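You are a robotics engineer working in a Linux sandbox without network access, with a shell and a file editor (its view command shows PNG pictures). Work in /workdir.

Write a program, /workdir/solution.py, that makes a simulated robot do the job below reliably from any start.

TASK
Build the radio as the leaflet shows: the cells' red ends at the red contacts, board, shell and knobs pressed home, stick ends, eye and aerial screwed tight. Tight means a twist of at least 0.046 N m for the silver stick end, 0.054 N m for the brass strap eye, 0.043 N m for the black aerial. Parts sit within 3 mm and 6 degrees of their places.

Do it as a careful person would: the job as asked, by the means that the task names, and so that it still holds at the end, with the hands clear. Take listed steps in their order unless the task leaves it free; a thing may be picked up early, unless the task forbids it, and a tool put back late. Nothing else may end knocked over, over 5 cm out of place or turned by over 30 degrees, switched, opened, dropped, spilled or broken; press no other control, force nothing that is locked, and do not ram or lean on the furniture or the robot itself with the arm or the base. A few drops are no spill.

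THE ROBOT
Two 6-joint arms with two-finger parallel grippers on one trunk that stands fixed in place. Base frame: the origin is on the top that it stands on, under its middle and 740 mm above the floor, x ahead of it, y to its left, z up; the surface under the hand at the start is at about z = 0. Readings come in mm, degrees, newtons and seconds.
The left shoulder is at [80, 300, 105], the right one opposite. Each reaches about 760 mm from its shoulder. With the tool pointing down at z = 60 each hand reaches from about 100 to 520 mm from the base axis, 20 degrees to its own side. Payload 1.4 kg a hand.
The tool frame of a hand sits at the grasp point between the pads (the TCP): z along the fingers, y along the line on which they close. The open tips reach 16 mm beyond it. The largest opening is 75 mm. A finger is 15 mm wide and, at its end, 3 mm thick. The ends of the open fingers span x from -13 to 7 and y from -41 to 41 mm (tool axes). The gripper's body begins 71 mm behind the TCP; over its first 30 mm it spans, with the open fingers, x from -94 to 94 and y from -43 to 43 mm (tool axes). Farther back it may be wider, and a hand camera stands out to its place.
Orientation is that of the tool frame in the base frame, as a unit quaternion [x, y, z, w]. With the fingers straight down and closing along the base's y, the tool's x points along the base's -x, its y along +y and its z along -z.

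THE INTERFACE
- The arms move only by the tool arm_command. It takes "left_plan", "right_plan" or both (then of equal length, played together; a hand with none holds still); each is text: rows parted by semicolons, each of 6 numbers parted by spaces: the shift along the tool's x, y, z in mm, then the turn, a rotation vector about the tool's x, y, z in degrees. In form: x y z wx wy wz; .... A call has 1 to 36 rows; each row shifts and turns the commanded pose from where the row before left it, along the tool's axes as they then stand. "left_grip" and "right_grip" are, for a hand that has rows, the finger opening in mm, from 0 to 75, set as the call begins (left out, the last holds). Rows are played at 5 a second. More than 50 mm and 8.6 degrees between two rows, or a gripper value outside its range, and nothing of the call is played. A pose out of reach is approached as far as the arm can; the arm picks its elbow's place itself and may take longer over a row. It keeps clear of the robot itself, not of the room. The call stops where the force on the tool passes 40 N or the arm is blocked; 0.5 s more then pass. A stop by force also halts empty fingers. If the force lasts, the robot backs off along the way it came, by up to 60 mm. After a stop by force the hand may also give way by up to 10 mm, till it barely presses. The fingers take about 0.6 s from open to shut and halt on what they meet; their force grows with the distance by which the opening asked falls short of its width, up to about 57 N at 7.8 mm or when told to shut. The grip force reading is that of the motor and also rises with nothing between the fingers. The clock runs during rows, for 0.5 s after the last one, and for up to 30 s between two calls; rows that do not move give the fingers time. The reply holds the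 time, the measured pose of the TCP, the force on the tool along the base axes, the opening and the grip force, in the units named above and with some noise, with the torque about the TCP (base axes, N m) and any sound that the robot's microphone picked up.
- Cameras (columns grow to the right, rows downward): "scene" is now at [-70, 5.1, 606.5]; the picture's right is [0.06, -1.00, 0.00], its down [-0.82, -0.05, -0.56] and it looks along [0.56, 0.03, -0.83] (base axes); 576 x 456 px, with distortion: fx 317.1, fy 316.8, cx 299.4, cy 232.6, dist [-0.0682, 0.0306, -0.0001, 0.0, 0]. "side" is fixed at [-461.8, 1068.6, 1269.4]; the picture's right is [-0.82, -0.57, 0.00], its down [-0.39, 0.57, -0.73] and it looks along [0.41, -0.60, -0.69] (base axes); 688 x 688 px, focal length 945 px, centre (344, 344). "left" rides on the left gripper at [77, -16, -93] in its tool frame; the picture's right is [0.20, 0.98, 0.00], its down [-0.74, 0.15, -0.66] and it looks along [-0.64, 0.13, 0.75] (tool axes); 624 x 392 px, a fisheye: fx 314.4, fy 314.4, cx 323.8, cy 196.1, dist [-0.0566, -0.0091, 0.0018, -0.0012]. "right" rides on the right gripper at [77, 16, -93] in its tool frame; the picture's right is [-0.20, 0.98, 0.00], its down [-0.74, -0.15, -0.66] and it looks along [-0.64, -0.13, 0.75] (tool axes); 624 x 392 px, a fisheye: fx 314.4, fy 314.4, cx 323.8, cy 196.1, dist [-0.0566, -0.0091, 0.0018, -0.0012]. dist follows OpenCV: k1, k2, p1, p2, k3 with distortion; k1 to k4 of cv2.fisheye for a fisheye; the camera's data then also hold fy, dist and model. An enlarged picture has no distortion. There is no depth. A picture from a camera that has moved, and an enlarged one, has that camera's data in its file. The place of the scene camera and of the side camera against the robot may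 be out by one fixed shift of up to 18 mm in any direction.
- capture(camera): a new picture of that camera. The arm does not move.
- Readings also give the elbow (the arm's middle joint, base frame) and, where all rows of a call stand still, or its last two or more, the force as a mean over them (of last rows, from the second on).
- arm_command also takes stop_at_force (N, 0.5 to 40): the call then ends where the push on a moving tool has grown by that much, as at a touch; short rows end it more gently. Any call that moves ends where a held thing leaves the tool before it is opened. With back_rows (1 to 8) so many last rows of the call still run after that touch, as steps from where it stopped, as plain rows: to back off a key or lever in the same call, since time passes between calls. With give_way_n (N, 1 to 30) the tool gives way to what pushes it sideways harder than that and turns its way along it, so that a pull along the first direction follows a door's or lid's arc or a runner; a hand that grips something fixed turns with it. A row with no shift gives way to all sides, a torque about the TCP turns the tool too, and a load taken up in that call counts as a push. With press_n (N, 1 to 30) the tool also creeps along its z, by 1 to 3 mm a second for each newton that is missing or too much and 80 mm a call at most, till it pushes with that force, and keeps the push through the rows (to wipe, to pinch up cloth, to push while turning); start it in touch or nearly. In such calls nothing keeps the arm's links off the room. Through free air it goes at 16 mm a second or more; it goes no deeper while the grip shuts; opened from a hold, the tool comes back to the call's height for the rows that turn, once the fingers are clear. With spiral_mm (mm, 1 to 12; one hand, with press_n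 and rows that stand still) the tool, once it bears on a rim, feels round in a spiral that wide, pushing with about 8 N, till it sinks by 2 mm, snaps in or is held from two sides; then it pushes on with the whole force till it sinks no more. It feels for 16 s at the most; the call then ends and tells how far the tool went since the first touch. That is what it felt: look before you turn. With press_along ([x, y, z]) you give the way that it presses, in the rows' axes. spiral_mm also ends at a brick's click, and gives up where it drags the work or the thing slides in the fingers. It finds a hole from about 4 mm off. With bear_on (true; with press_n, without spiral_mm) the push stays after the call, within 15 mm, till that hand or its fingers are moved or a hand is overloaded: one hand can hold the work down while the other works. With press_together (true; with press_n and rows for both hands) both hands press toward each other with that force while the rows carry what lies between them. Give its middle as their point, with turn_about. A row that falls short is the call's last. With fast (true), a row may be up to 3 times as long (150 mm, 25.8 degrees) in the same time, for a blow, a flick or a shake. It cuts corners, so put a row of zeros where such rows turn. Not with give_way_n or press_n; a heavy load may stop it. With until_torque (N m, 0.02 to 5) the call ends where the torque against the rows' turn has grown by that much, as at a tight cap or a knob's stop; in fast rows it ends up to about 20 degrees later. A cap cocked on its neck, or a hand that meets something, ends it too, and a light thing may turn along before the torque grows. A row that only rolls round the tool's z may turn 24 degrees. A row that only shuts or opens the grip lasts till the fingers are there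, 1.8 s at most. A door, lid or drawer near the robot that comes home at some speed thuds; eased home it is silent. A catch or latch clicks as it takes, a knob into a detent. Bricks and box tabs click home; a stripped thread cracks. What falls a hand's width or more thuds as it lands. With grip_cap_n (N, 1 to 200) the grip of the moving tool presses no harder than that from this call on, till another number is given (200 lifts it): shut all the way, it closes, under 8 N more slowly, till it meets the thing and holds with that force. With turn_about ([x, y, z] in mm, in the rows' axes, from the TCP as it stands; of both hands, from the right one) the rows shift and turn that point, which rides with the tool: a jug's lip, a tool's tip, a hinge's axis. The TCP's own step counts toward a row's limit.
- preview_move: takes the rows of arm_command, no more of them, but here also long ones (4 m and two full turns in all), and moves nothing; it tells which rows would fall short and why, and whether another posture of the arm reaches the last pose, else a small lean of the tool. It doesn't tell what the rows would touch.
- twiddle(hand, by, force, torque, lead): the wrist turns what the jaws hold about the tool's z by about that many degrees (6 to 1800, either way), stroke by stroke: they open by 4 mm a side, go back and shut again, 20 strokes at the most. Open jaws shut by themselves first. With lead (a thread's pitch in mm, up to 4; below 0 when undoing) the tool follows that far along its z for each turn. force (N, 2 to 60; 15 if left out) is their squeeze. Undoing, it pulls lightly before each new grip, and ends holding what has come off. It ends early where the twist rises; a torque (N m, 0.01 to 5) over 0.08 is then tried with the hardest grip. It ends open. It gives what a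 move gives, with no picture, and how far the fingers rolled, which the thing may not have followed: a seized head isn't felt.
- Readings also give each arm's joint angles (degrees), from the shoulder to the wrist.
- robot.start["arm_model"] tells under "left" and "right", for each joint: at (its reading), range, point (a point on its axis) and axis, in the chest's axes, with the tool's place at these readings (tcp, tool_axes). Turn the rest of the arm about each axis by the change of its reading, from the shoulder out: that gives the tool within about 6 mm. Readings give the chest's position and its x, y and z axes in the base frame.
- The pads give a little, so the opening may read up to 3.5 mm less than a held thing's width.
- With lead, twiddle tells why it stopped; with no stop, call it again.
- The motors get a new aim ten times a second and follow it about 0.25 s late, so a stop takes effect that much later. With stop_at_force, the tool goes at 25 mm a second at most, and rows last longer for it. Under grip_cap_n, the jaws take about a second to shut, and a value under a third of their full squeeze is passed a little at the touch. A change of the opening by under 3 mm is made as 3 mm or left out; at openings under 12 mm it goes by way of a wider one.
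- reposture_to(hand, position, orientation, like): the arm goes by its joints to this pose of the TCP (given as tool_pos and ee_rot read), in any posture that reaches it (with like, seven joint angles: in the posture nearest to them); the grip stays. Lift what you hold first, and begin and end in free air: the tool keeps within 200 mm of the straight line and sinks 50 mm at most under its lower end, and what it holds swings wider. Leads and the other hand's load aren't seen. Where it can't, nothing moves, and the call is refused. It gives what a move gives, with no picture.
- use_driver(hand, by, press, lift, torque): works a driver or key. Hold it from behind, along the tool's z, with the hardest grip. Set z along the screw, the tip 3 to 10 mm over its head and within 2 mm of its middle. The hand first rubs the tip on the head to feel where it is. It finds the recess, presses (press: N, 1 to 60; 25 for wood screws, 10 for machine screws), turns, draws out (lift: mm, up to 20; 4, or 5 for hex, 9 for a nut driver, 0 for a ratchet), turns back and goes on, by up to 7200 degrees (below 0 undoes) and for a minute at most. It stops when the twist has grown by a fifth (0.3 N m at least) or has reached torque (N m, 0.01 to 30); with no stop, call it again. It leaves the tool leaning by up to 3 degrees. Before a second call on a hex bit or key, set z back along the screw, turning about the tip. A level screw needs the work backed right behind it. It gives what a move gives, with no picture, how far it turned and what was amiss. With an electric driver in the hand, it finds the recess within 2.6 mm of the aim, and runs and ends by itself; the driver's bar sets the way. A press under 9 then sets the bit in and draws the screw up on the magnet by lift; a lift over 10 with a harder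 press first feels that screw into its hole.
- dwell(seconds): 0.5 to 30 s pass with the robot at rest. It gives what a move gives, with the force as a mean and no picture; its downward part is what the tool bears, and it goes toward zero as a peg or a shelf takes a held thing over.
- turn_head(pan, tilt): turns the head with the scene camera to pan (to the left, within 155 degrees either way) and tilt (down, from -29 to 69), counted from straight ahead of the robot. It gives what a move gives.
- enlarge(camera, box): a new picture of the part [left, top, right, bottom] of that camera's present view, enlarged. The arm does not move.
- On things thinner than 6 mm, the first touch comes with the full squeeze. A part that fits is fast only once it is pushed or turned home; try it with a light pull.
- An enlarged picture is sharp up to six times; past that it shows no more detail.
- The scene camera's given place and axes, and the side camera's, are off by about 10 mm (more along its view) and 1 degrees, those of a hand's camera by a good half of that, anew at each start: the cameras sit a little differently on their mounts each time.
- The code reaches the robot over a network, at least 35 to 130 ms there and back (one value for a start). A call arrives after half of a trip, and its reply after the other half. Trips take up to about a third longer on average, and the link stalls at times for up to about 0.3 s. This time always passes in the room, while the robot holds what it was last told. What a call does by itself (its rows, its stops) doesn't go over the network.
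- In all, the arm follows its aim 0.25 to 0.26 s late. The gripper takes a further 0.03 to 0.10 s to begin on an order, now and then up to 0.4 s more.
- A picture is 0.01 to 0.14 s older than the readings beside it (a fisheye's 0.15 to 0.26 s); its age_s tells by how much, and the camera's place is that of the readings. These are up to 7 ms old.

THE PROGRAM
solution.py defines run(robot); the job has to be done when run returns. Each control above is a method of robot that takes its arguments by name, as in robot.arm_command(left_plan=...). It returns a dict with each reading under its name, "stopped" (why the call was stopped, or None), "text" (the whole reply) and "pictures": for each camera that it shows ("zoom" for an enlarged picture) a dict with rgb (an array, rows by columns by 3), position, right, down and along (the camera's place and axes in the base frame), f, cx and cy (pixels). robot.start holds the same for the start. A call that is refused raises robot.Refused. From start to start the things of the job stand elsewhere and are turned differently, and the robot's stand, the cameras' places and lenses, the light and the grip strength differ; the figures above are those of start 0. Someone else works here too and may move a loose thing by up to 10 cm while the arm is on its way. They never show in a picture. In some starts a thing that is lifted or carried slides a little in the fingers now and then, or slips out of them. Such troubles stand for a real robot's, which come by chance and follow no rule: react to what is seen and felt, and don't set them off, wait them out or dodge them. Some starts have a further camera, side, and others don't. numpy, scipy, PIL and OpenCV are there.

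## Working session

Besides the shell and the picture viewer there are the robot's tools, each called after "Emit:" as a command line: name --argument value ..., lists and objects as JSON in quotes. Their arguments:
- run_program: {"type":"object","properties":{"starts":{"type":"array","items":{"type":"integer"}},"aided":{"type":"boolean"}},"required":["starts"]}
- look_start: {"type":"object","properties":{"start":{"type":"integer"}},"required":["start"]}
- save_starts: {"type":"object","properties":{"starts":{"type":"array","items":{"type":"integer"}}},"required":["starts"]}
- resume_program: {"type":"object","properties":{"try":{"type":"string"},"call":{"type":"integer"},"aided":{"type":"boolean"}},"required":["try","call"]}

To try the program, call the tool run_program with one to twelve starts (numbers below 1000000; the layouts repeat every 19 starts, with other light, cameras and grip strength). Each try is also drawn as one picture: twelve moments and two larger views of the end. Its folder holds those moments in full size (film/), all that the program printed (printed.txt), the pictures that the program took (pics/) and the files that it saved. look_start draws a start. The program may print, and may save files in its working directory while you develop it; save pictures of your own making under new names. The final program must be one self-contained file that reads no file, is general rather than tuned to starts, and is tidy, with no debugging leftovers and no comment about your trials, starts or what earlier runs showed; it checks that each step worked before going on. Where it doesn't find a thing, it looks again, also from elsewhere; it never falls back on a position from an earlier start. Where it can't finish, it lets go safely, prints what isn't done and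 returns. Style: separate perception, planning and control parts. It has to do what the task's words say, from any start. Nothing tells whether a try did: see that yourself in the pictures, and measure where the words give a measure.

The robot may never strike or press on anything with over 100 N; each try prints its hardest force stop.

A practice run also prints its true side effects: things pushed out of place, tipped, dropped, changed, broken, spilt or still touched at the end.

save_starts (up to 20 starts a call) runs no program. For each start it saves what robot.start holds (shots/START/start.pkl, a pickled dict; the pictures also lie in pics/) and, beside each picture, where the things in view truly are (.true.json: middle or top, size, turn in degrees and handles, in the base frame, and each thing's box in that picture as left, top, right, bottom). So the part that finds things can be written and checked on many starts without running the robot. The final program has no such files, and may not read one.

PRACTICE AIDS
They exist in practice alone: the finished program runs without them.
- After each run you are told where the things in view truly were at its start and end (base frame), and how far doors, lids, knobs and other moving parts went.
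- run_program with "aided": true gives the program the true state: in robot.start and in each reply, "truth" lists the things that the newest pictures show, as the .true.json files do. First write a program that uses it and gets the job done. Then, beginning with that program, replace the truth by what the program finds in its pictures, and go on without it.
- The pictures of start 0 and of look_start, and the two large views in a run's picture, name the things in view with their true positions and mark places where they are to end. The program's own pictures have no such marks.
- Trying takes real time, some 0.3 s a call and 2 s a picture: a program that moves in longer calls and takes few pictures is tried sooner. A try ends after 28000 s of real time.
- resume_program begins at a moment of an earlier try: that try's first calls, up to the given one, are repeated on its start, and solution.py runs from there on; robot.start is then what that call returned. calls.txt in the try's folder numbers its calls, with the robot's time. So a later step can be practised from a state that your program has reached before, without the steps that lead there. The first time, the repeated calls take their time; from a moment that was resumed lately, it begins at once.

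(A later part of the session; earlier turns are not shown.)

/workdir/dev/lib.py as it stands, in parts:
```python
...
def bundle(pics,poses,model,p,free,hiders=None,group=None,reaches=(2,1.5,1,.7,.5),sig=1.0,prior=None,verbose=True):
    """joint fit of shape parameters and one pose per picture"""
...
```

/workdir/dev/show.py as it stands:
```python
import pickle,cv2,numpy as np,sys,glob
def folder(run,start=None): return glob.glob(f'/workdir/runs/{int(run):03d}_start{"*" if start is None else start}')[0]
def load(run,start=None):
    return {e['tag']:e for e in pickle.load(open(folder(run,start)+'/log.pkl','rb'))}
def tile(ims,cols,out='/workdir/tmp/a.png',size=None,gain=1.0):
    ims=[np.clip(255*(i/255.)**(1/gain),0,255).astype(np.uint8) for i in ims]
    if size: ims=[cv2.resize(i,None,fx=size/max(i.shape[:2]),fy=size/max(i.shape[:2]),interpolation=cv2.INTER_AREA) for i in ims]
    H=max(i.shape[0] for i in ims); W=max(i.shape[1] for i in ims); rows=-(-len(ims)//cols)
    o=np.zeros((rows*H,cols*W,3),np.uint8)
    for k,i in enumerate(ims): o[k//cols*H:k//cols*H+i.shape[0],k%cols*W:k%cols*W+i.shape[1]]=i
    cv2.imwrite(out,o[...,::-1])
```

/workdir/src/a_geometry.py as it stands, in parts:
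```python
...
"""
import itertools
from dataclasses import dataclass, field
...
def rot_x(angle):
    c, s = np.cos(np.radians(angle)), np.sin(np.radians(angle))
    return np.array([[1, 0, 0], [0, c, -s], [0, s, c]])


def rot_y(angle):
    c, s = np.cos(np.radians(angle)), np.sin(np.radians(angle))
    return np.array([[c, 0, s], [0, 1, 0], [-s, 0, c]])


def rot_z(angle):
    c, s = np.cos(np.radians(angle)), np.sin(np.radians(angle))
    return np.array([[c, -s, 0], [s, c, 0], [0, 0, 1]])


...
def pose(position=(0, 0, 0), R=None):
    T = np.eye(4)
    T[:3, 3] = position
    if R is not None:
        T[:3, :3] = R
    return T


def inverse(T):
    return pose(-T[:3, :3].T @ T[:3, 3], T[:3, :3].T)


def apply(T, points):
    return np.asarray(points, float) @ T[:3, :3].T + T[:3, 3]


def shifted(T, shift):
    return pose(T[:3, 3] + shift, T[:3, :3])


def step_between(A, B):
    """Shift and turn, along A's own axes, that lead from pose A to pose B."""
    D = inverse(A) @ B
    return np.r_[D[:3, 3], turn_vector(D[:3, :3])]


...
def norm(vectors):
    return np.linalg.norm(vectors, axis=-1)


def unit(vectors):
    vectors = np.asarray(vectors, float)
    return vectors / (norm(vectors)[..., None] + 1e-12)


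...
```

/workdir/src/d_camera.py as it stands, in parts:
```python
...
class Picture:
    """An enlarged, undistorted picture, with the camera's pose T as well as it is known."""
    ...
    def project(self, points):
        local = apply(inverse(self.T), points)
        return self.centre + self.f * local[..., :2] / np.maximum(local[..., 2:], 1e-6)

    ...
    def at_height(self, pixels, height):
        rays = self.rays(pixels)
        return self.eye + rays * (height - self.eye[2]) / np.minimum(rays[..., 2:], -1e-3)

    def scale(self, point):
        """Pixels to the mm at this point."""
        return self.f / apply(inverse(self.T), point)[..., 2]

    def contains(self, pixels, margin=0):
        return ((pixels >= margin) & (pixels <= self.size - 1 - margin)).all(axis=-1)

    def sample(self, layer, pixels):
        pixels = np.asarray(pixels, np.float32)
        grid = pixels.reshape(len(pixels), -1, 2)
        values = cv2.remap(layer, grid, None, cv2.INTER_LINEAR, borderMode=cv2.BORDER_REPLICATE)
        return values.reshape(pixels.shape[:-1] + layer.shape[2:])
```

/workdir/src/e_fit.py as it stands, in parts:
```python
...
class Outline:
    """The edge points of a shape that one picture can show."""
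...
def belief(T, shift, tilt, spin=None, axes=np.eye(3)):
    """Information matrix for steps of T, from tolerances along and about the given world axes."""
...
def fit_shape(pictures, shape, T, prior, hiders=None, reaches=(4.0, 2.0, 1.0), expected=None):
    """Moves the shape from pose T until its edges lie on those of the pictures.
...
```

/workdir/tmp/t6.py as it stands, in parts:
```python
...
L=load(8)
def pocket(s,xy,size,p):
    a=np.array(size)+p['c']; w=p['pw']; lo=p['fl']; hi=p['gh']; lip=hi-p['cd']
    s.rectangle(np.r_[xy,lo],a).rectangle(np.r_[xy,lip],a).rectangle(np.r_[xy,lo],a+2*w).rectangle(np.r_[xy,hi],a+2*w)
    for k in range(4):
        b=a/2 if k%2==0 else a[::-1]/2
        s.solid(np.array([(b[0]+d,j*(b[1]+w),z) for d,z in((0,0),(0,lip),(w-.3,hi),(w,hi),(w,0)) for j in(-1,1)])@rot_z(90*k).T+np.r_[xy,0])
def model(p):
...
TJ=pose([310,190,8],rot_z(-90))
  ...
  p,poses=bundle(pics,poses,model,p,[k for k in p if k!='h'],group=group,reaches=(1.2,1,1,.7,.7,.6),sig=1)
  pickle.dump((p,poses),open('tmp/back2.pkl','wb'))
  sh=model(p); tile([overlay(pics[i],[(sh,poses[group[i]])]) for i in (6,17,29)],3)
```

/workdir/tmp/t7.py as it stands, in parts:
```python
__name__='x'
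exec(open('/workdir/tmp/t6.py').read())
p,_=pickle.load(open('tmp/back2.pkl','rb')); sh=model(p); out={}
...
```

View /workdir/tmp/a.png

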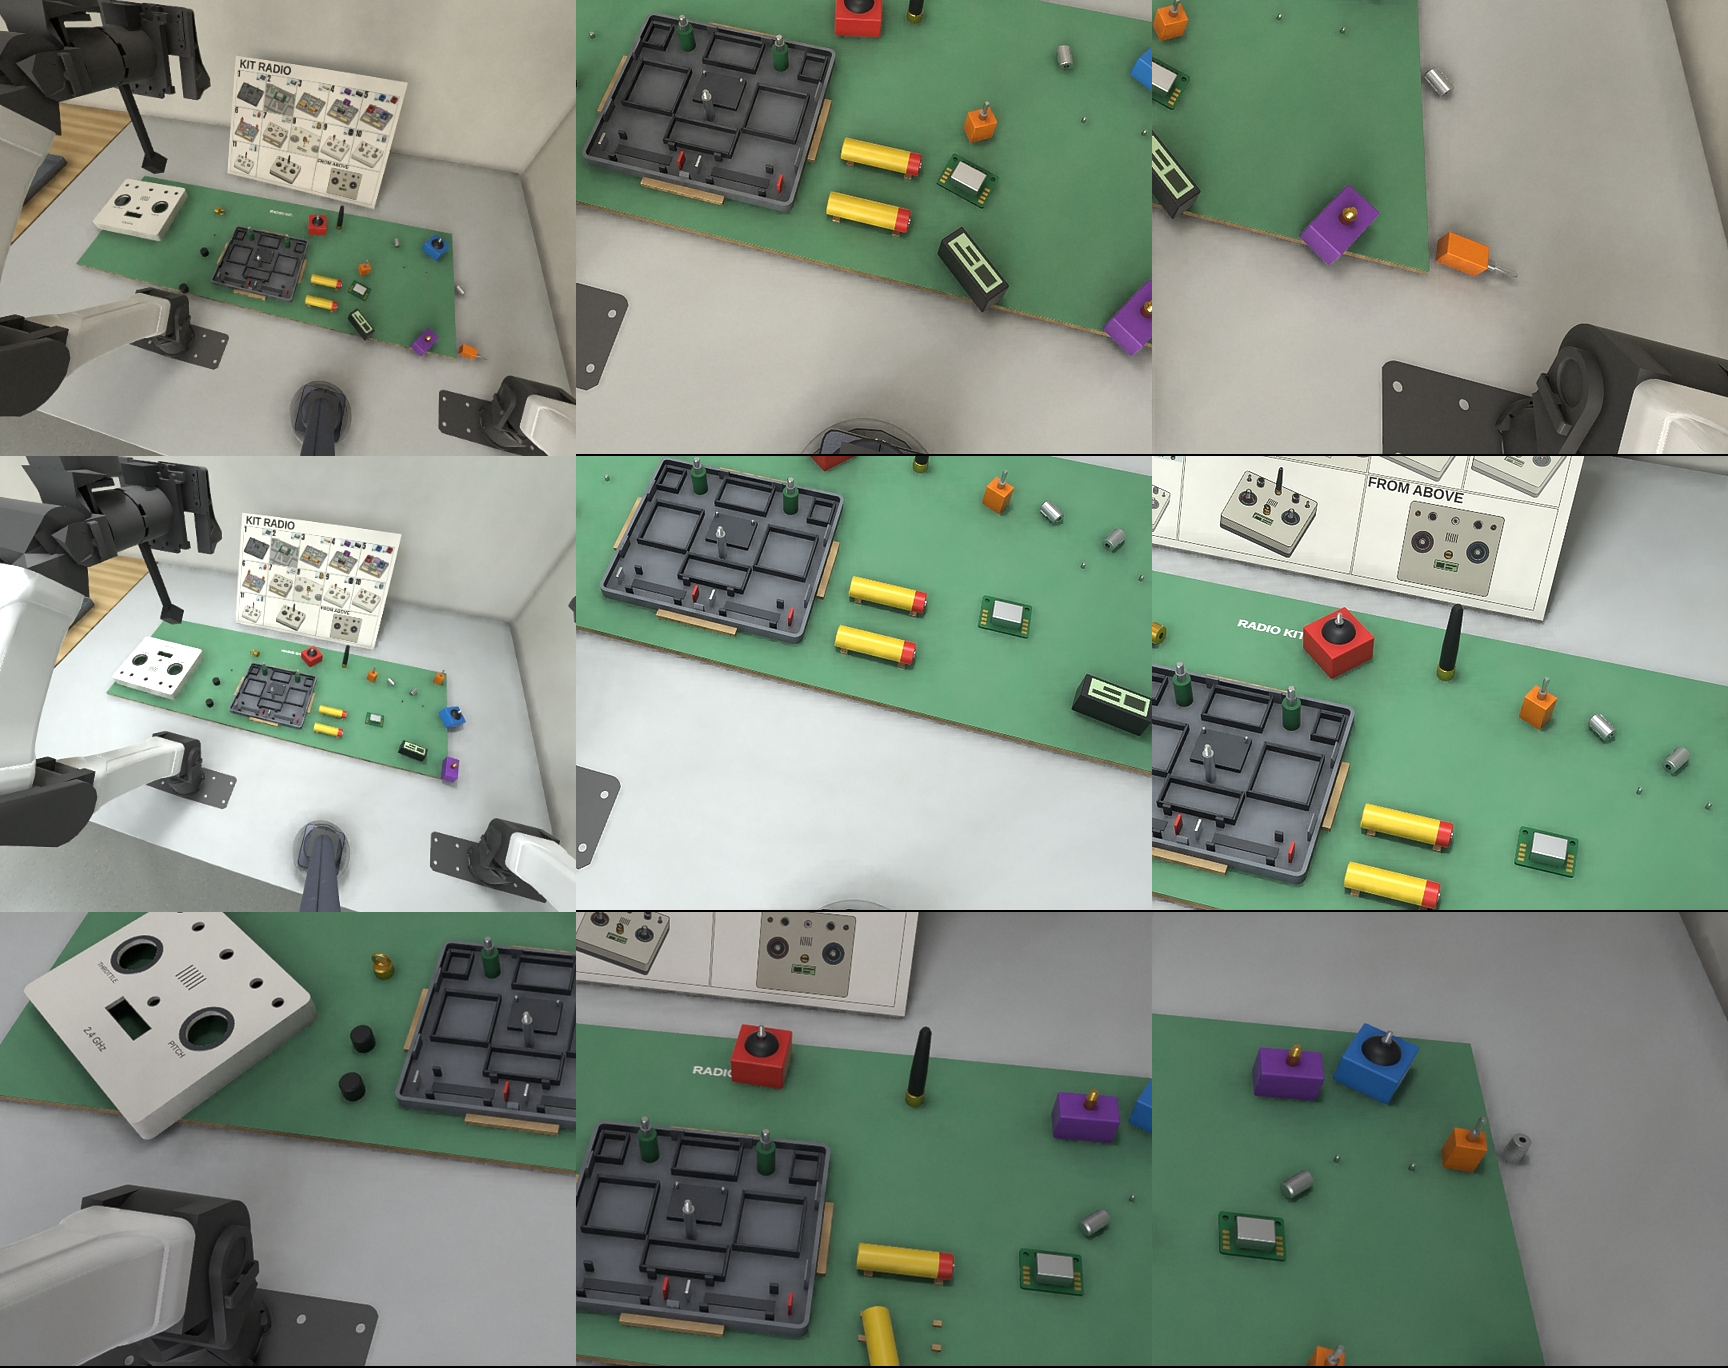

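```bash
cd /workdir; cat > src/b_shape.py <<'E'


# ======================================================================
# Shapes
# ======================================================================

def circle(count, start=0, end=360):
    """Level unit vectors, evenly spread between two headings."""
    a = np.radians(start + (end - start) * (np.arange(count) + 0.5) / count)
    return np.c_[np.cos(a), np.sin(a), 0 * a]


class Shape:
    """A rigid thing as a camera sees it: edges, painted spots, and convex solids that hide them."""

    SKIN = 0.25  # solids hide only what lies deeper than this behind their surface

    def __init__(self, spacing=1.0):
        self.spacing = spacing
        self.edges = np.zeros((0, 6))    # point, tangent
        self.rounds = np.zeros((0, 8))   # slices of round bodies: centre, axis, radius, taper
        self.spots = np.zeros((0, 6))    # point, normal
        self.paints = np.zeros(0, str)   # the colour of each spot
        self.solids = []                 # corner points of each convex solid
        self._planes = None

    def _fractions(self, length):
        count = max(1, round(length / self.spacing))
        return (np.arange(count)[:, None] + 0.5) / count

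    def line(self, a, b):
        a, b = np.array(a, float), np.array(b, float)
        points = a + self._fractions(norm(b - a)) * (b - a)
        self.edges = np.vstack([self.edges, np.c_[points, 0 * points + unit(b - a)]])
        return self

    def arc(self, centre, radius, start=0, end=360):
        radial = circle(max(round((end - start) / 36), round(np.radians(end - start) * radius / self.spacing)), start, end)
        self.edges = np.vstack([self.edges, np.c_[centre + radius * radial, np.cross(Z, radial)]])
        return self

    def rectangle(self, centre, size, radius=0):
        """A level outline, with round corners if a radius is given."""
        half = np.r_[size, 0] / 2
        for k, signs in enumerate([(1, 1, 0), (-1, 1, 0), (-1, -1, 0), (1, -1, 0)]):
            inner = centre + (half - radius) * signs
            following = centre + (half - radius) * [-signs[1], signs[0], 0]
            out = rot_z(90 * k) @ Y * radius
            self.line(inner + out, following + out)
            if radius:
                self.arc(inner, radius, 90 * k, 90 * k + 90)
        return self

    def paint(self, colour, points, normal=Z):
        if colour:
            points = np.atleast_2d(points).astype(float)
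            self.spots = np.vstack([self.spots, np.c_[points, 0 * points + normal]])
            self.paints = np.r_[self.paints, [colour] * len(points)]
        return self

    def solid(self, corners):
        self.solids.append(np.array(corners, float))
        self._planes = None
        return self

    def block(self, xy, size, low, high):
        """An upright box that hides what lies behind it, without edges of its own."""
        return self.solid([(xy[0] + i * size[0] / 2, xy[1] + j * size[1] / 2, z)
                           for i in (-1, 1) for j in (-1, 1) for z in (low, high)])

    def box(self, xy, size, low, high, colour=None, top=True):
        """An upright box; its top stays unpainted if top is false."""
        self.rectangle(np.r_[xy, low], size).rectangle(np.r_[xy, high], size)
        for signs in itertools.product((-0.5, 0.5), repeat=2):
            self.line(np.r_[xy + np.multiply(size, signs), low], np.r_[xy + np.multiply(size, signs), high])
        centre, half = np.r_[xy, (low + high) / 2], np.r_[size, high - low] / 2
        for k, side in itertools.product(range(3), (-1, 1)):
            if top or (k, side) != (2, 1):
                face = np.roll([(side, u, v) for u in (-0.75, 0, 0.75) for v in (-0.75, 0, 0.75)], k, axis=1)
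                self.paint(colour, centre + half * face, side * np.eye(3)[k])
        return self.block(xy, size, low, high)

    def lathe(self, xy, profile, rims=(), colour=None):
        """An upright round body from (height, radius) pairs; rims lists the pairs that show as edges."""
        for (z0, r0), (z1, r1) in zip(profile, profile[1:]):
            if z1 <= z0:
                continue
            taper = (r1 - r0) / (z1 - z0)
            for along in self._fractions(np.hypot(z1 - z0, r1 - r0))[:, 0]:
                self.rounds = np.vstack([self.rounds, np.r_[xy, z0 + along * (z1 - z0), Z, r0 + along * (r1 - r0), taper]])
            self.solid(np.vstack([np.r_[xy, z] + r * circle(16) for z, r in ((z0, r0), (z1, r1))]))
            rings = min(6, round((z1 - z0) / 6)) if min(r0, r1) > 3 else 0
            for along in (np.arange(rings) + 0.5) / max(rings, 1):
                ring = np.r_[xy, z0 + along * (z1 - z0)] + (r0 + along * (r1 - r0)) * circle(10)
                self.paint(colour, ring, unit(circle(10) - taper * Z))
        for k in rims:
            self.arc(np.r_[xy, profile[k][0]], profile[k][1])
        return self

    def hoop(self, centre, radius, wire, colour):
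        """A level ring of round wire."""
        radial = circle(round(2 * np.pi * radius / self.spacing))
        slices = np.c_[centre + radius * radial, np.cross(Z, radial), np.tile((wire, 0), (len(radial), 1))]
        self.rounds = np.vstack([self.rounds, slices])
        for a, b in zip(circle(12), np.roll(circle(12), 1, axis=0)):
            self.solid([centre + (radius + u) * d + v * Z for d in (a, b) for u, v, _ in wire * circle(6)])
        for side in (-1, 1):
            self.paint(colour, centre + radius * circle(8) + side * wire * Z, side * Z)
        return self

    def add(self, other, T=np.eye(4)):
        def moved(rows):
            return np.c_[apply(T, rows[:, :3]), rows[:, 3:6] @ T[:3, :3].T, rows[:, 6:]]
        self.edges = np.vstack([self.edges, moved(other.edges)])
        self.rounds = np.vstack([self.rounds, moved(other.rounds)])
        self.spots = np.vstack([self.spots, moved(other.spots)])
        self.paints = np.r_[self.paints, other.paints]
        for corners in other.solids:
            self.solid(apply(T, corners))
        return self

    def corners(self):
        return np.vstack(self.solids)

    def planes(self):
        """The faces of all solids as rows (normal, offset), and the row at which each solid begins."""
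        if self._planes is None:
            faces = [hull_faces(corners.round(4).tobytes()) for corners in self.solids]
            self._planes = np.vstack(faces).astype(np.float32), np.cumsum([0] + [len(f) for f in faces[:-1]])
        return self._planes

    def edges_from(self, eye):
        """Edge points and tangents, with the outlines that the round bodies have from this eye."""
        centres, axes, radii, tapers = np.split(self.rounds, [3, 6, 7], axis=1)
        height = ((eye - centres) * axes).sum(axis=1, keepdims=True)
        across = eye - centres - height * axes
        cosine = (radii + tapers * height) / (norm(across)[:, None] + 1e-9)
        sideways = np.sqrt(np.clip(1 - cosine ** 2, 0, 1)) * np.cross(axes, unit(across))
        rows = [self.edges]
        for out in (cosine * unit(across) + sideways, cosine * unit(across) - sideways):
            rows.append(np.c_[centres + radii * out, unit(axes + tapers * out)][np.abs(cosine[:, 0]) < 1])
        return np.split(np.vstack(rows), 2, axis=1)

    def hides(self, points, eye, skin=SKIN):
        """For each point: does a solid lie between it and the eye?"""
        if not self.solids or not len(points):
            return np.zeros(len(points), bool)
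        planes, starts = self.planes()
        at_point = planes[:, :3] @ points.T.astype(np.float32) + planes[:, 3:] + np.float32(skin)
        at_eye = planes[:, :3] @ eye[:, None].astype(np.float32) + planes[:, 3:] + np.float32(skin)
        change = at_point - at_eye
        crossing = at_point / np.where(np.abs(change) < 1e-6, np.float32(1e-6), change)
        enters = change > -1e-6
        first = np.maximum.reduceat(np.where(enters, crossing, 0), starts)
        last = np.minimum.reduceat(np.where(enters, 1, crossing), starts)
        return (np.maximum(first, 0) < np.minimum(last, 1)).any(axis=0)

    def distance(self, points):
        """A lower bound of each point's distance from the solids, below zero inside them."""
        planes, starts = self.planes()
        return np.maximum.reduceat(planes[:, :3] @ points.T.astype(np.float32) + planes[:, 3:], starts).min(axis=0)


@functools.lru_cache(maxsize=4096)
def hull_faces(corner_bytes):
    return np.unique(ConvexHull(np.frombuffer(corner_bytes).reshape(-1, 3)).equations.round(4), axis=0)
E
sed -i 's/^import itertools/import functools\nimport itertools/' src/a_geometry.py
cat > dev/pm.py <<'E'
# parametric part models for dimension fitting
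O=(0,0)
def m_gimbal(p,col='blue'):
    s=Shape(1.0).box(O,(42-p['b'],42-p['b']),p['b']/2,p['h'],col)
    R=(p['dr']**2+(p['dh']-p['h'])**2)/(2*(p['dh']-p['h'])); a0=np.arcsin(min(1,p['dr']/R))
    prof=[(p['dh']-R+R*np.cos(a),R*np.sin(a)) for a in np.linspace(a0,.2,5)]
    s.lathe(O,prof,(0,)); s.lathe(O,[(prof[-1][0],p['cr']),(p['ch'],p['cr']),(p['ch'],p['sr']),(47-p['tl'],p['sr']),(47,p['tr'])],(1,4)); return s
def m_module(p):
    s=Shape(1.0).box(O,(44-p['b'],26-p['b']),p['b']/2,p['h'],'purple')
    return s.lathe(O,[(p['h'],p['cr']),(p['ch'],p['cr']),(p['ch'],p['sr']),(p['t']-p['tl'],p['sr']),(p['t'],p['tr'])],(0,1,4))
def m_switch(p):
    s=Shape(1.0).box(O,(16-p['b'],20-p['b']),p['b']/2,p['h'],'orange')
    return s.lathe((p['x'],p['y']),[(p['h'],p['cr']),(p['ch'],p['cr']),(p['ch'],p['sr']),(p['t']-p['tl'],p['sr2']),(p['t'],p['tr'])],(0,1,4))
def m_display(p):
    s=Shape(1.0).box(O,(54-p['b'],20-p['b']),p['b']/2,p['h'],'black',False); z=p['z']
    s.rectangle([0,0,z],(p['sw'],p['sh'])).rectangle([p['ax'],p['ay'],z],(p['aw'],p['ah'])).rectangle([p['bx'],p['by'],z],(p['bw'],p['bh'])).rectangle([p['cx'],p['cy'],z],(p['cw'],p['ch'])); return s
def m_board(p):
    s=Shape(1.0); t=p['t']; s.rectangle([0,0,t],(42,32),p['r']).rectangle([0,0,0],(42,32),p['r']).block(O,(41.4,31.4),0,t)
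    s.box((0,p['sy']),(p['sw'],p['sl']),t,p['sh'],'silver')
    for k in(-1,1):
        s.arc([k*p['hx'],p['hy'],t],p['hr'])
        for i in range(4): s.rectangle([k*p['px'],p['py']+i*p['pd'],t],(p['pw'],p['pl']))
    for i in range(6): s.rectangle([(i-2.5)*p['kd'],p['ky'],p['kh']],(p['kw'],p['kl']))
    return s
def m_end(p):
    s=Shape(.7).lathe(O,[(0,p['r']-p['c0']),(p['c0'],p['r']),(p['h']-p['c'],p['r']),(p['h'],p['rt'])],(0,2,3),'silver'); return s.arc([0,0,0],p['hr'])
def m_knob(p):
    s=Shape(.8).lathe(O,[(0,p['r']),(p['h']-p['c'],p['r']),(p['h'],p['rt'])],(0,1,2),'black'); return s.arc([0,0,0],p['hr'])
def m_eye(p):
    s=Shape(.8).lathe(O,[(0,p['r']),(p['h']-p['c'],p['r']),(p['h'],p['rt'])],(0,1,2),'brass').arc([0,0,0],p['hr'])
    return s.add(Shape(.8).hoop(np.zeros(3),p['R'],p['w'],'brass'),pose((0,0,p['z']),rot_x(90)))
def m_aerial(p):
    return Shape(1.2).lathe(O,[(0,p['r']),(p['h'],p['r'])],(0,1),'brass').lathe(O,[(p['h'],p['r1']),(p['z2'],p['r2']),(p['t']-p['c'],p['r3']),(p['t'],p['r4'])],(3,),'black')
def m_cell(p):
    L=p['L']/2; r=p['r']; c=p['c']
    return Shape(1.2).lathe(O,[(-L,r-c),(c-L,r),(p['z'],r)],(0,2),'yellow').lathe(O,[(p['z'],r),(L-c,r),(L,r-c)],(2,),'red').arc([0,0,L],p['hr'])
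def m_shell(p):
    s=Shape(1.5); h=p['h']; t=p['t']; r=p['r']
    s.rectangle([0,0,h],(180,156),r).rectangle([0,0,0],(180,156),r)
    s.solid([np.r_[a*(90-r),b*(78-r),z]+r*d for a in(-1,1) for b in(-1,1) for z in(0,h) for d in circle(16)])
    for k in(-1,1):
        s.arc([k*p['gx'],p['gy'],p['gz']],p['gr']).arc([k*p['gx'],p['gy'],p['gz']],p['go'])
        s.arc([k*p['sx'],p['sy'],h],p['sr']).arc([k*p['px'],p['py'],h],p['pr'])
    s.arc([0,p['ay'],h],p['ar']).arc([0,p['ey'],h],p['er']).rectangle([0,p['wy'],h],(p['ww'],p['wl']))
    return s
P0=dict(gimbal=dict(b=.3,h=26,dr=15,dh=36,cr=3.5,ch=40,sr=2,tl=1.2,tr=1.2),
 module=dict(b=.3,h=26,cr=4,ch=36,sr=2.8,t=43,tl=1.3,tr=1.8),
 switch=dict(b=.3,h=26,x=0,y=0,cr=3.5,ch=34,sr=2,sr2=2.1,t=48,tl=1.2,tr=1.3),
 display=dict(b=.3,h=28,z=28,sw=46,sh=14,ax=-11,ay=0,aw=16,ah=9,bx=10,by=2.5,bw=20,bh=2.5,cx=7,cy=-2.5,cw=14,ch=2.5),
 board=dict(t=3,r=2,sy=-3,sw=24,sl=16,sh=14,hx=17,hy=11,hr=2,px=17.5,py=-12,pd=4.2,pw=4,pl=2.2,kd=4,ky=10.5,kh=4.3,kw=2.6,kl=3.6),
 end=dict(r=6,c0=.3,h=20,c=1.3,rt=4.7,hr=2.2),knob=dict(r=8.6,h=16,c=1.2,rt=7.3,hr=3.2),
 eye=dict(r=8,h=11,c=1.2,rt=6.8,hr=2.8,R=6.3,w=1.4,z=17),aerial=dict(r=6.7,h=10,r1=5.8,z2=40,r2=5.2,t=79,c=2,r3=4.2,r4=2.8),
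 cell=dict(L=65,r=9,c=.5,z=22,hr=4),
 shell=dict(h=25,t=3,r=7.5,gx=54,gy=4,gz=25.3,gr=16,go=20,sx=73,sy=56,sr=4.6,px=44,py=55,pr=4.8,ay=55,ar=4.8,ey=-11,er=4.8,wy=-33,ww=42,wl=15))
MODEL={k:globals()['m_'+k] for k in P0}
def kind_of(name): return [k for k in P0 if k in name.split()[-1]][0]
E
cat > tmp/u2.py <<'E'
exec(open('/workdir/dev/lib.py').read()); exec(open('/workdir/dev/pm.py').read())
import pickle,time
LIE=rot_y(90)
RESTS=dict(gimbal=[(np.eye(3),90)],module=[(np.eye(3),180)],switch=[(np.eye(3),180),(LIE,360),(LIE@rot_z(90),360)],display=[(np.eye(3),360)],board=[(np.eye(3),360)],
 end=[(np.eye(3),1),(LIE,360),(rot_x(180),1)],knob=[(np.eye(3),1),(LIE,360)],eye=[(np.eye(3),180),(LIE@rot_z(90),360),(LIE,360)],aerial=[(np.eye(3),1)],cell=[(LIE,360)],shell=[(np.eye(3),360)])
def responses(pic,k):
    t=cv2.resize(pic.tones,None,fx=k,fy=k,interpolation=cv2.INTER_AREA)
    gx,gy=cv2.Sobel(t,cv2.CV_32F,1,0)/8,cv2.Sobel(t,cv2.CV_32F,0,1)/8
    xx,yy,xy=(gx*gx).sum(2),(gy*gy).sum(2),(gx*gy).sum(2); ang=.5*np.arctan2(2*xy,xx-yy); m=xx+yy; m=m/(m+.05**2)
    return np.array([cv2.GaussianBlur(m*np.cos(ang-a)**8,(0,0),.8) for a in np.arange(8)*np.pi/8])
def search(pic,sh,rests,c,reach,top=6):
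    C=sh.corners(); mid=(C.min(0)+C.max(0))/2; size=norm(np.ptp(C,axis=0)); k=min(1,45/size/pic.scale(c)); E=responses(pic,k); n=int(reach*pic.scale(c)*k)
    pad=n+1; E=np.pad(E,((0,0),(pad,pad),(pad,pad))); W=np.lib.stride_tricks.sliding_window_view(E,(2*n+1,2*n+1),axis=(1,2)); out=[]
    for R0,per in rests:
        for yaw in np.arange(0,per,7.5):
            R=rot_z(yaw)@R0; T=pose(c-R@mid,R); o=Outline(pic,sh,T,limit=80)
            if len(o.points)<10: continue
            px=np.round((o.pixels+.5)*k-.5).astype(int)+1; b=np.round(np.arctan2(o.normals[:,1],o.normals[:,0])/np.pi*8).astype(int)%8
            S=W[b,px[:,1],px[:,0]].mean(0); i,j=np.unravel_index(S.argmax(),S.shape)
            p=pic.at_height(pic.project(c)+np.array([j-n,i-n])/k,c[2]); out.append((S.max(),shifted(T,p-c)))
    out.sort(key=lambda o:-o[0]); return out[:top]
if __name__=='__main__':
  items=[]
  L=load(6); tr=[e['truth'] for e in L.values() if e.get('truth')]
  for s in (22,30,36,25,45,31,33,24):
    L=load(9,s); tr=L['scene']['truth']
    for i,t in enumerate(tr):
        if f'P{i}' in L: items.append((kind_of(t['name']),t,L[f'P{i}']['pic'],(9,s,f'P{i}')))
  L=load(6)
  for tag,e in L.items():
    k=tag.rstrip('0123456789')
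    if k in P0:
        pic=Picture(e['pic']); ts=[t for t in e['truth'] if 'aerial' in t['name'] or 1 if kind_of(t['name'])==k]
        if ts: items.append((k,min(ts,key=lambda t:norm(pic.project(np.array(t['centre']))-312)),e['pic'],(6,4,tag)))
  res=[]; SH={k:MODEL[k](P0[k]) for k in P0}
  for k,t,d,key in items:
    pic=Picture(d); c=np.array(t['centre']); best=None
    for sc,T in search(pic,SH[k],RESTS[k],c,25):
        f=fit_shape([pic],SH[k],T,belief(T,6,6,10),reaches=(6,3,1.5,1) if k=='shell' else (3,1.5,1))
        if best is None or f.support>best.support: best=f
    res.append((k,key,best.T,best.support,t))
  pickle.dump(res,open('tmp/partposes.pkl','wb'))
  for k in P0: print(k,np.array([r[3] for r in res if r[0]==k]))
E
time python tmp/u2.py
```

```text
gimbal [0.71 0.67 0.69 0.45 0.65 0.7  0.66 0.67 0.68 0.61 0.68 0.67 0.67 0.63 0.68 0.61 0.59 0.71 0.6  0.64]
module [0.76 0.77 0.8  0.51 0.76 0.77 0.61 0.79 0.69 0.7  0.77 0.76]
switch [0.85 0.71 0.81 0.82 0.81 0.8  0.84 0.84 0.83 0.76 0.74 0.83 0.77 0.84 0.83 0.81 0.76 0.76 0.87]
display [0.32 0.64 0.62 0.67 0.69 0.64 0.66 0.66 0.6  0.66 0.63]
board [0.72 0.74 0.5  0.73 0.71 0.72 0.41 0.68 0.68 0.48 0.72 0.63]
end [0.78 0.78 0.81 0.78 0.66 0.59 0.73 0.69 0.79 0.76 0.73 0.75 0.7  0.77 0.68 0.73 0.85 0.79 0.77 0.85]
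knob [0.79 0.75 0.86 0.77 0.79 0.72 0.69 0.56 0.81 0.73 0.81 0.75 0.74 0.73 0.86 0.73 0.87 0.85]
eye [0.83 0.83 0.73 0.78 0.74 0.85 0.63 0.83 0.87 0.86 0.86 0.9 ]
aerial [0.59 0.46 0.37 0.59 0.52 0.4  0.59 0.64 0.8  0.6 ]
cell [0.55 0.71 0.8  0.82 0.78 0.62 0.43 0.8  0.82 0.87 0.8  0.82 0.19 0.7  0.78 0.76 0.81 0.78 0.78]
shell [0.76 0.76 0.79 0.76 0.79 0.78 0.77 0.79 0.72 0.75 0.78 0.8  0.73 0.8 ]
real	0m38.869s
user	0m38.681s
sys	0m0.533s
```

```bash
cd /workdir; cat > tmp/u3.py <<'E'
exec(open('/workdir/dev/lib.py').read()); exec(open('/workdir/dev/pm.py').read())
import pickle
res=pickle.load(open('tmp/partposes.pkl','rb')); LL={}
def getpic(key):
    if key[:2] not in LL: LL[key[:2]]=load(*key[:2])
    return Picture(LL[key[:2]][key[2]]['pic'])
def crop(im,pic,sh,T,size=300):
    px=pic.project(apply(T,sh.corners())); c=(px.min(0)+px.max(0))/2; r=np.ptp(px,axis=0).max()*.56; k=size/2/r
    out=cv2.warpAffine(im,np.array([[k,0,size/2-k*c[0]],[0,k,size/2-k*c[1]]]),(size,size),flags=cv2.INTER_CUBIC)
    o=Outline(pic,sh,T,limit=9000)
    for p in (o.pixels-c)*k+size/2: cv2.circle(out,tuple(np.round(p*16).astype(int)),9,(255,0,255),-1,cv2.LINE_AA,4)
    return out
if __name__=='__main__':
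  FIX=dict(gimbal=['b'],module=['b'],switch=['b'],display=['b'],board=[],end=['h'],knob=['h'],eye=['r'],aerial=['t'],cell=['L'],shell=['t'])
  PP={}; ims=[]
  for k in sys.argv[1:] or P0:
    R=[r for r in res if r[0]==k]; m=np.median([r[3] for r in R]); R=[r for r in R if r[3]>m-.06]; pics=[getpic(r[1]) for r in R]
    print(k,len(R)); p,poses=bundle(pics,[r[2] for r in R],MODEL[k],P0[k],[n for n in P0[k] if n not in FIX[k]],reaches=(2.5,2,1.5,1,.7,.5),sig=1.5,prior=(5,3)); PP[k]=p
    sh=MODEL[k](p)
    for i in (0,-2,-1): ims.append(crop(np.clip(255*(pics[i].rgb/255.)**.7,0,255).astype(np.uint8),pics[i],sh,poses[i]))
  pickle.dump(PP,open('tmp/partdims.pkl','wb')); tile(ims,6)
E
time python tmp/u3.py
```

```text
gimbal 15
h=25.14(0.07)  dr=14.00(0.02)  dh=36.73(0.23)  cr=3.45(0.04)  ch=37.35(0.14)  sr=2.12(0.04)  tl=1.64(0.38)  tr=1.06(0.06)
support [0.84 0.81 0.84 0.82 0.78 0.8  0.88 0.79 0.8  0.83 0.86 0.76 0.77 0.85 0.68]
module 8
h=24.90(0.15)  cr=4.25(0.03)  ch=34.87(0.21)  sr=3.03(0.06)  t=42.95(0.23)  tl=1.53(0.57)  tr=2.01(0.06)
support [0.8  0.77 0.84 0.8  0.81 0.81 0.85 0.82]
switch 17
h=25.48(0.13)  x=-0.03(0.04)  y=0.02(0.04)  cr=3.38(0.02)  ch=33.23(0.18)  sr=1.60(0.06)  sr2=2.35(0.05)  t=48.45(0.22)  tl=2.59(0.35)  tr=1.55(0.04)
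support [0.89 0.83 0.85 0.83 0.83 0.88 0.86 0.86 0.76 0.86 0.85 0.85 0.85 0.84 0.82 0.79 0.92]
display 10
h=27.52(0.11)  z=28.44(0.11)  sw=44.22(0.07)  sh=15.15(0.04)  ax=-11.89(0.05)  ay=-0.06(0.03)  aw=15.14(0.08)  ah=9.09(0.06)  bx=9.30(0.09)  by=2.50(0.04)  bw=20.41(0.17)  bh=2.50(1.50)  cx=5.74(0.07)  cy=-2.90(0.04)  cw=13.27(0.14)  ch=3.41(0.07)
support [0.89 0.89 0.88 0.94 0.86 0.91 0.93 0.91 0.87 0.89]
board 8
t=0.10(0.05)  r=2.22(0.14)  sy=-2.47(0.03)  sw=23.75(0.05)  sl=16.81(0.04)  sh=11.01(0.09)  hx=16.98(0.06)  hy=10.97(0.06)  hr=1.94(0.04)  px=16.98(0.04)  py=-11.98(0.05)  pd=3.99(0.02)  pw=4.25(0.07)  pl=2.25(0.05)  kd=3.66(0.02)  ky=10.99(0.04)  kh=0.98(0.09)  kw=4.02(0.07)  kl=4.09(0.06)
support [0.89 0.88 0.86 0.85 0.87 0.87 0.84 0.87]
end 15
r=6.07(0.03)  c0=0.41(0.06)  c=1.20(0.05)  rt=4.75(0.07)  hr=2.33(0.07)
support [0.79 0.8  0.84 0.78 0.74 0.78 0.79 0.71 0.74 0.78 0.74 0.86 0.78 0.78 0.86]
knob 16
r=8.56(0.04)  c=0.12(0.07)  rt=8.50(0.05)  hr=3.20(1.50)
support [0.8  0.81 0.81 0.82 0.8  0.83 0.82 0.83 0.72 0.8  0.78 0.82 0.74 0.82 0.84 0.88]
eye 9
h=11.24(0.07)  c=1.25(0.05)  rt=6.70(0.06)  hr=2.75(0.14)  R=6.25(0.04)  w=0.95(0.02)  z=16.72(0.08)
support [0.76 0.81 0.72 0.81 0.76 0.82 0.77 0.84 0.84]
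aerial 6
r=7.01(0.07)  h=11.25(0.21)  r1=6.21(0.09)  z2=38.51(1.25)  r2=5.96(0.09)  c=3.29(0.47)  r3=4.18(0.08)  r4=2.82(0.07)
support [0.92 0.9  0.92 0.85 0.76 0.86]
cell 13
r=9.13(0.02)  c=0.69(0.05)  z=22.66(0.05)  hr=3.94(0.13)
support [0.85 0.79 0.91 0.88 0.9  0.97 0.85 0.85 0.85 0.81 0.84 0.92 0.93]
shell 14
h=24.84(0.08)  r=7.42(0.14)  gx=53.97(0.03)  gy=3.92(0.04)  gz=25.04(0.08)  gr=15.81(0.03)  go=20.86(0.02)  sx=72.85(0.08)  sy=55.93(0.08)  sr=4.50(0.05)  px=43.91(0.07)  py=54.98(0.08)  pr=5.00(0.05)  ay=54.98(0.10)  ar=5.47(0.07)  ey=-10.90(0.12)  er=4.61(0.08)  wy=-32.88(0.05)  ww=45.10(0.15)  wl=14.95(0.09)
support [0.78 0.84 0.83 0.85 0.85 0.85 0.74 0.89 0.81 0.85 0.89 0.89 0.88 0.88]
real	0m10.873s
user	0m10.716s
sys	0m0.664s
```

View /workdir/tmp/a.png

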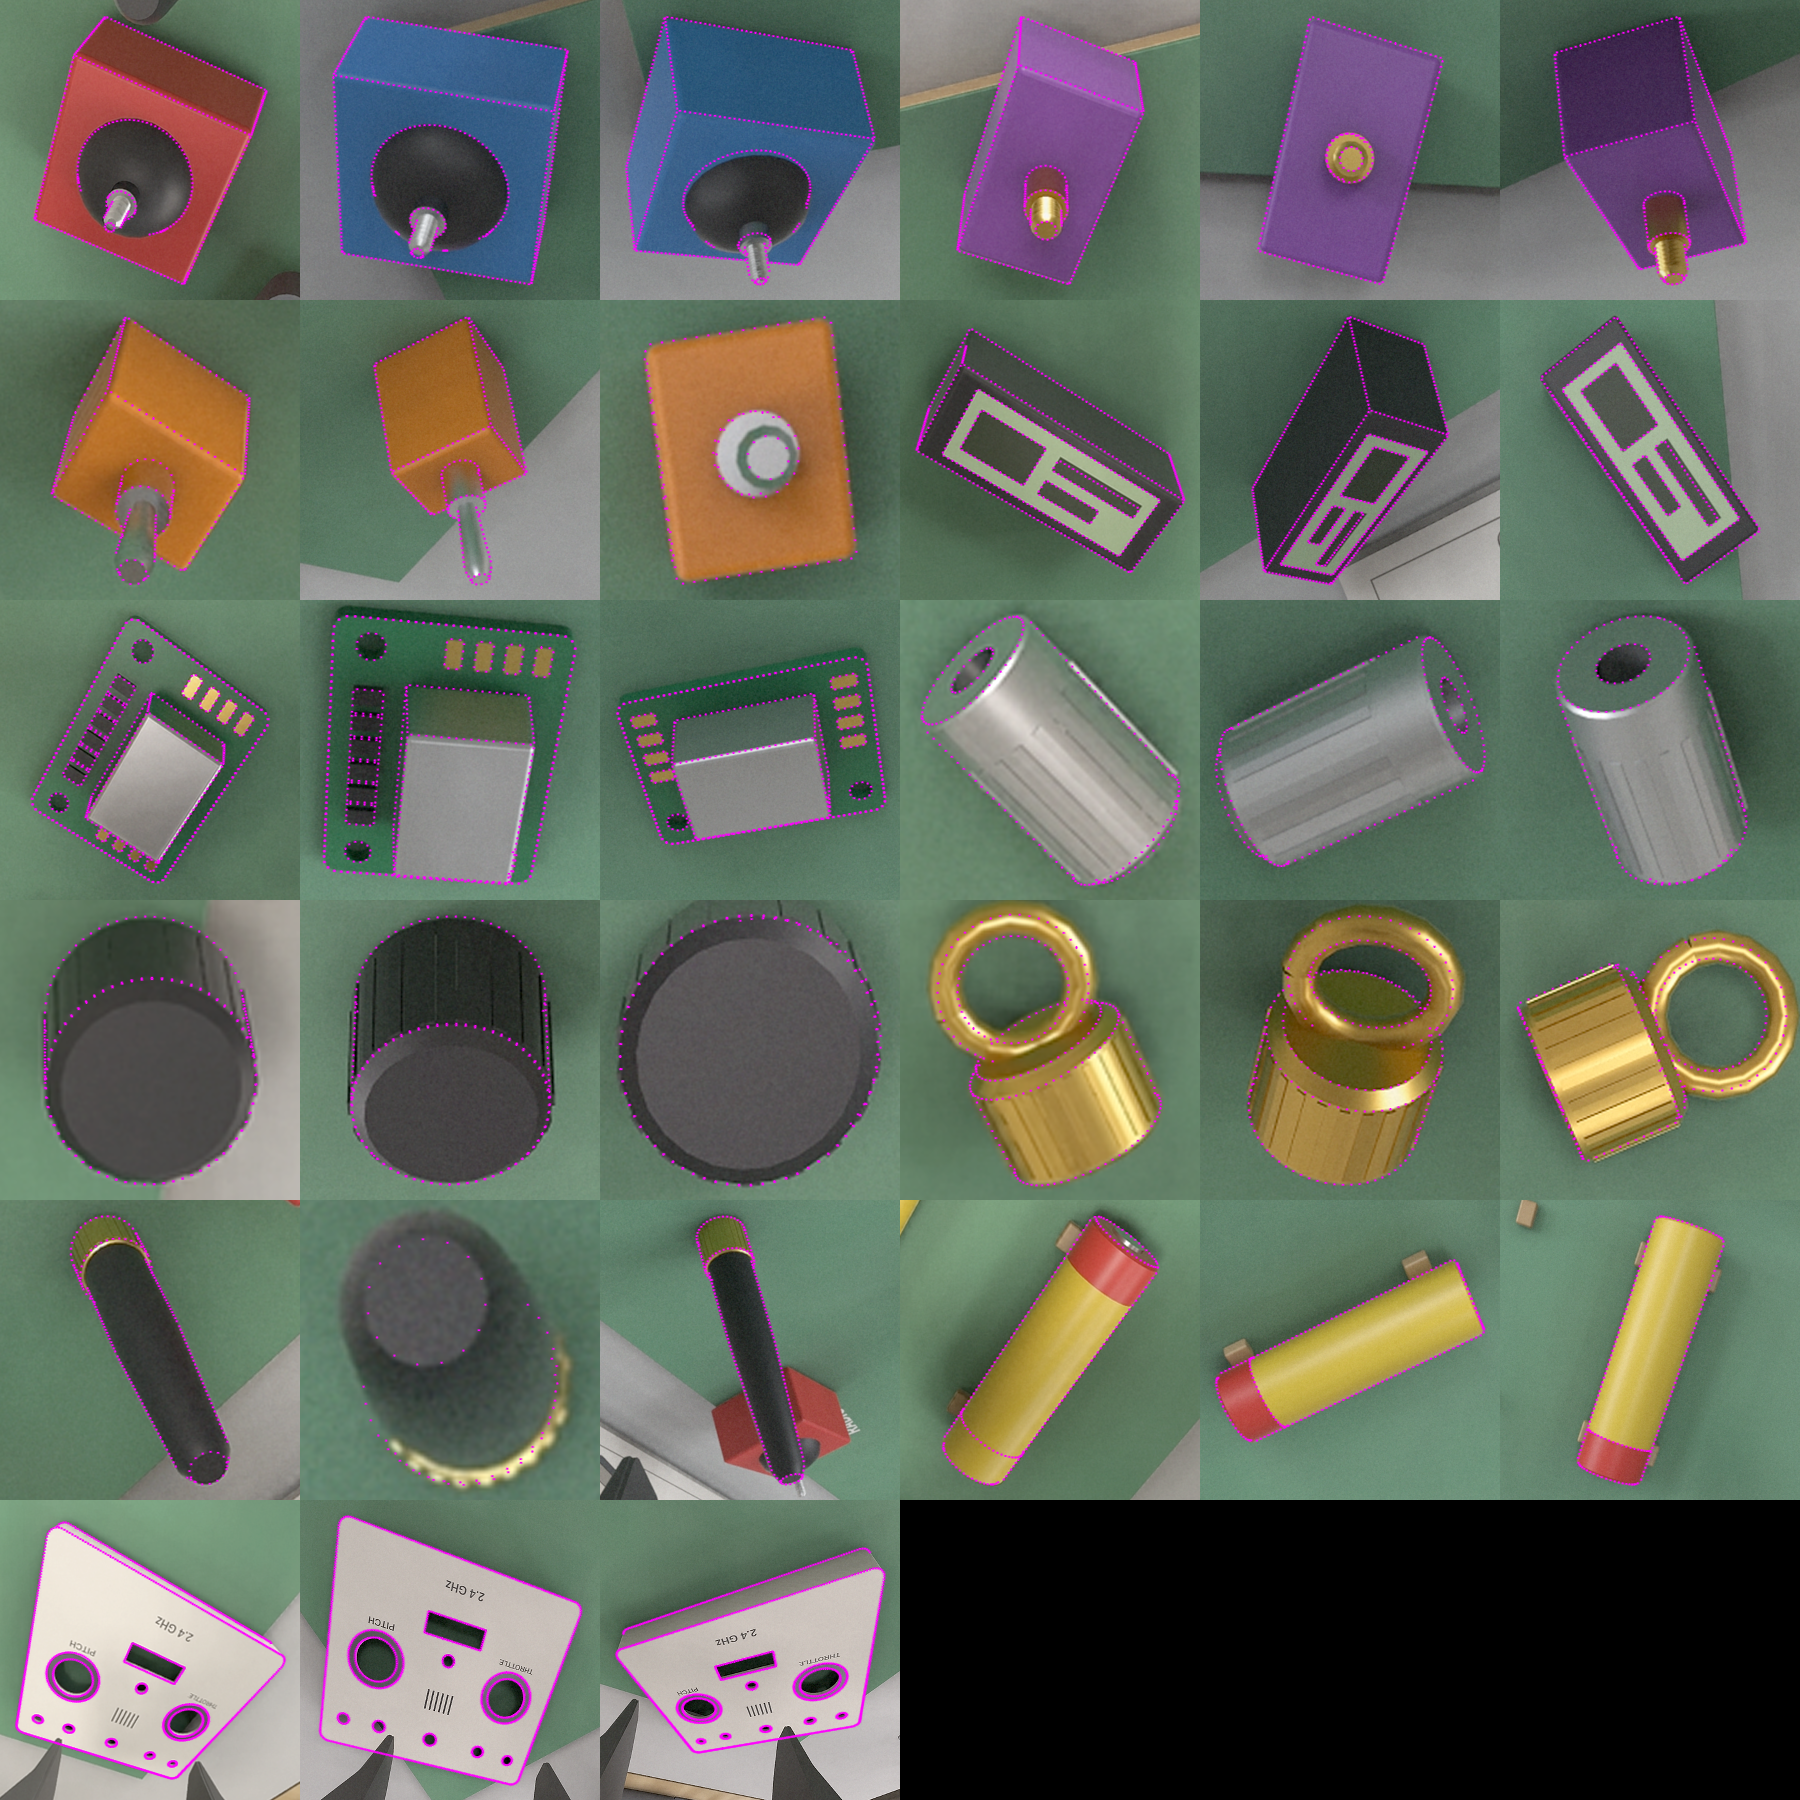

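```bash
cd /workdir
cat > tmp/u4.py <<'E'
exec(open('/workdir/tmp/u2.py').read().split("if __name__")[0])
src=open('/workdir/tmp/t6.py').read(); exec(src[src.index('def pocket'):src.index('p=dict')])
pb,_=pickle.load(open('tmp/back2.pkl','rb')); back=model(pb); print({k:round(v,2) for k,v in pb.items()})
def mat(p):
    return Shape(4).rectangle([p['x'],p['y'],0],(p['w'],p['l']))
ims=[]; out={}
for s in (22,30,36,25,45,31,33,24):
    L=load(9,s); tr=L['scene']['truth']; a=[t for t in tr if 'aerial' in t['name']][0]['centre']; TJ=pose([a[0]-155,a[1]+150,8.],rot_z(-90))
    pic=Picture(L['SJ']['pic']); C=back.corners(); mid=(C.min(0)+C.max(0))/2
    sc,T=search(pic,back,[(rot_z(-90),1)],apply(TJ,mid),40)[0]
    f=fit_shape([pic],back,T,belief(T,15,1.5),reaches=(8,4,2,1.5,1))
    Tc=TJ@inverse(f.T)@pic.T; print(s,sc,f.support,step_between(pic.T,Tc)); out[s]=(TJ,Tc)
    if s in(36,33):
        acc=np.zeros((760,1900,3),np.uint8)
        for i in range(8):
            q=Picture(L[f'S{i}']['pic'],Tc); u=np.arange(-950,950)/2; v=-np.arange(-380,380)/2+30; U,V=np.meshgrid(u,v); px=q.project(apply(TJ,np.stack([U,V,U*0],-1))); m=q.contains(px); acc[m]=q.sample(q.rgb,px)[m]
        for a in range(-450,451,50): cv2.putText(acc,str(a),(950+2*a,12),0,.4,(255,255,0)); cv2.line(acc,(950+2*a,0),(950+2*a,20),(255,255,0))
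        for a in range(-150,201,50): cv2.putText(acc,str(a),(22,440-2*a),0,.4,(255,255,0)); cv2.line(acc,(0,440-2*a),(20,440-2*a),(255,255,0))
        ims.append(acc)
pickle.dump(out,open('tmp/scenecal.pkl','wb')); tile(ims,1,gain=1.3)
E
python tmp/u4.py
```

```text
{'h': 12, 'r': np.float64(7.29), 'w': np.float64(3.07), 'fl': np.float64(4.06), 'bot': np.float64(-0.01), 'jx': np.float64(93.9), 'jy': np.float64(81.83), 'jw': np.float64(6.14), 'jl': np.float64(59.9), 'jl2': np.float64(69.83), 'jh': np.float64(4.82), 'px': np.float64(43.98), 'py': np.float64(54.96), 'pr': np.float64(6.93), 'ph': np.float64(30.02), 'pr2': np.float64(3.98), 'ph2': np.float64(38.32), 'pr3': np.float64(3.0), 'pt': np.float64(47.05), 'pr4': np.float64(2.27), 'gx': np.float64(53.98), 'gy': np.float64(4.01), 'c': np.float64(0.87), 'pw': np.float64(2.3), 'gh': np.float64(12.03), 'cd': np.float64(1.22), 'sx': np.float64(72.98), 'sy': np.float64(55.94), 'bx': np.float64(16.99), 'by': np.float64(24.96), 'bh': np.float64(8.85), 'br': np.float64(1.59), 'bt': np.float64(15.01), 'br2': np.float64(0.88), 'cx': np.float64(41.99), 'cyy': np.float64(-59.95), 'cl': np.float64(48.09), 'cw': np.float64(8.1), 'chh': np.float64(5.46), 'kx': np.float64(34.33), 'kw': np.float64(2.08), 'kl': np.float64(9.76), 'kh': np.float64(17.76), 'qx': np.float64(21.99), 'qy': np.float64(10.75), 'qw': np.float64(5.76), 'ql': np.float64(2.33), 'qh': np.float64(15.3), 'my': np.float64(54.94), 'dy': np.float64(-32.97), 'ay': np.float64(13.99), 'aw': np.float64(39.87), 'al': np.float64(29.84), 'cy': np.float64(-10.97), 'cr': np.float64(3.98), 'ch': np.float64(36.08), 'cr2': np.float64(2.49), 'ct': np.float64(45.08), 'cr3': np.float64(1.47)}
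22 0.45293108233452734 0.7517566922972578 [ 7.79  7.09 -5.99  0.38  0.07  0.75]
30 0.44088079497814936 0.7631008779281924 [ -1.87  14.88 -29.75  -0.42   0.08  -0.28]
36 0.44062401238727 0.7373194911600739 [-21.52  26.56  -2.44  -0.9   -0.59   0.46]
25 0.4438837120951155 0.7677461428083195 [-12.56  10.46 -12.42  -0.32  -0.7    0.7 ]
45 0.4147214048916626 0.7376569594372133 [10.78 10.7   5.48  0.08  1.67 -0.02]
31 0.435951803458557 0.7384682354470246 [  0.78  10.39 -10.53  -0.14  -0.01  -0.48]
33 0.41786251054918977 0.7429738374185175 [-22.61   2.   -11.45  -0.14  -0.88   0.61]
24 0.42208558492140075 0.7030606043155458 [-15.4   29.81  -2.94   0.95   0.78  -0.31]
```

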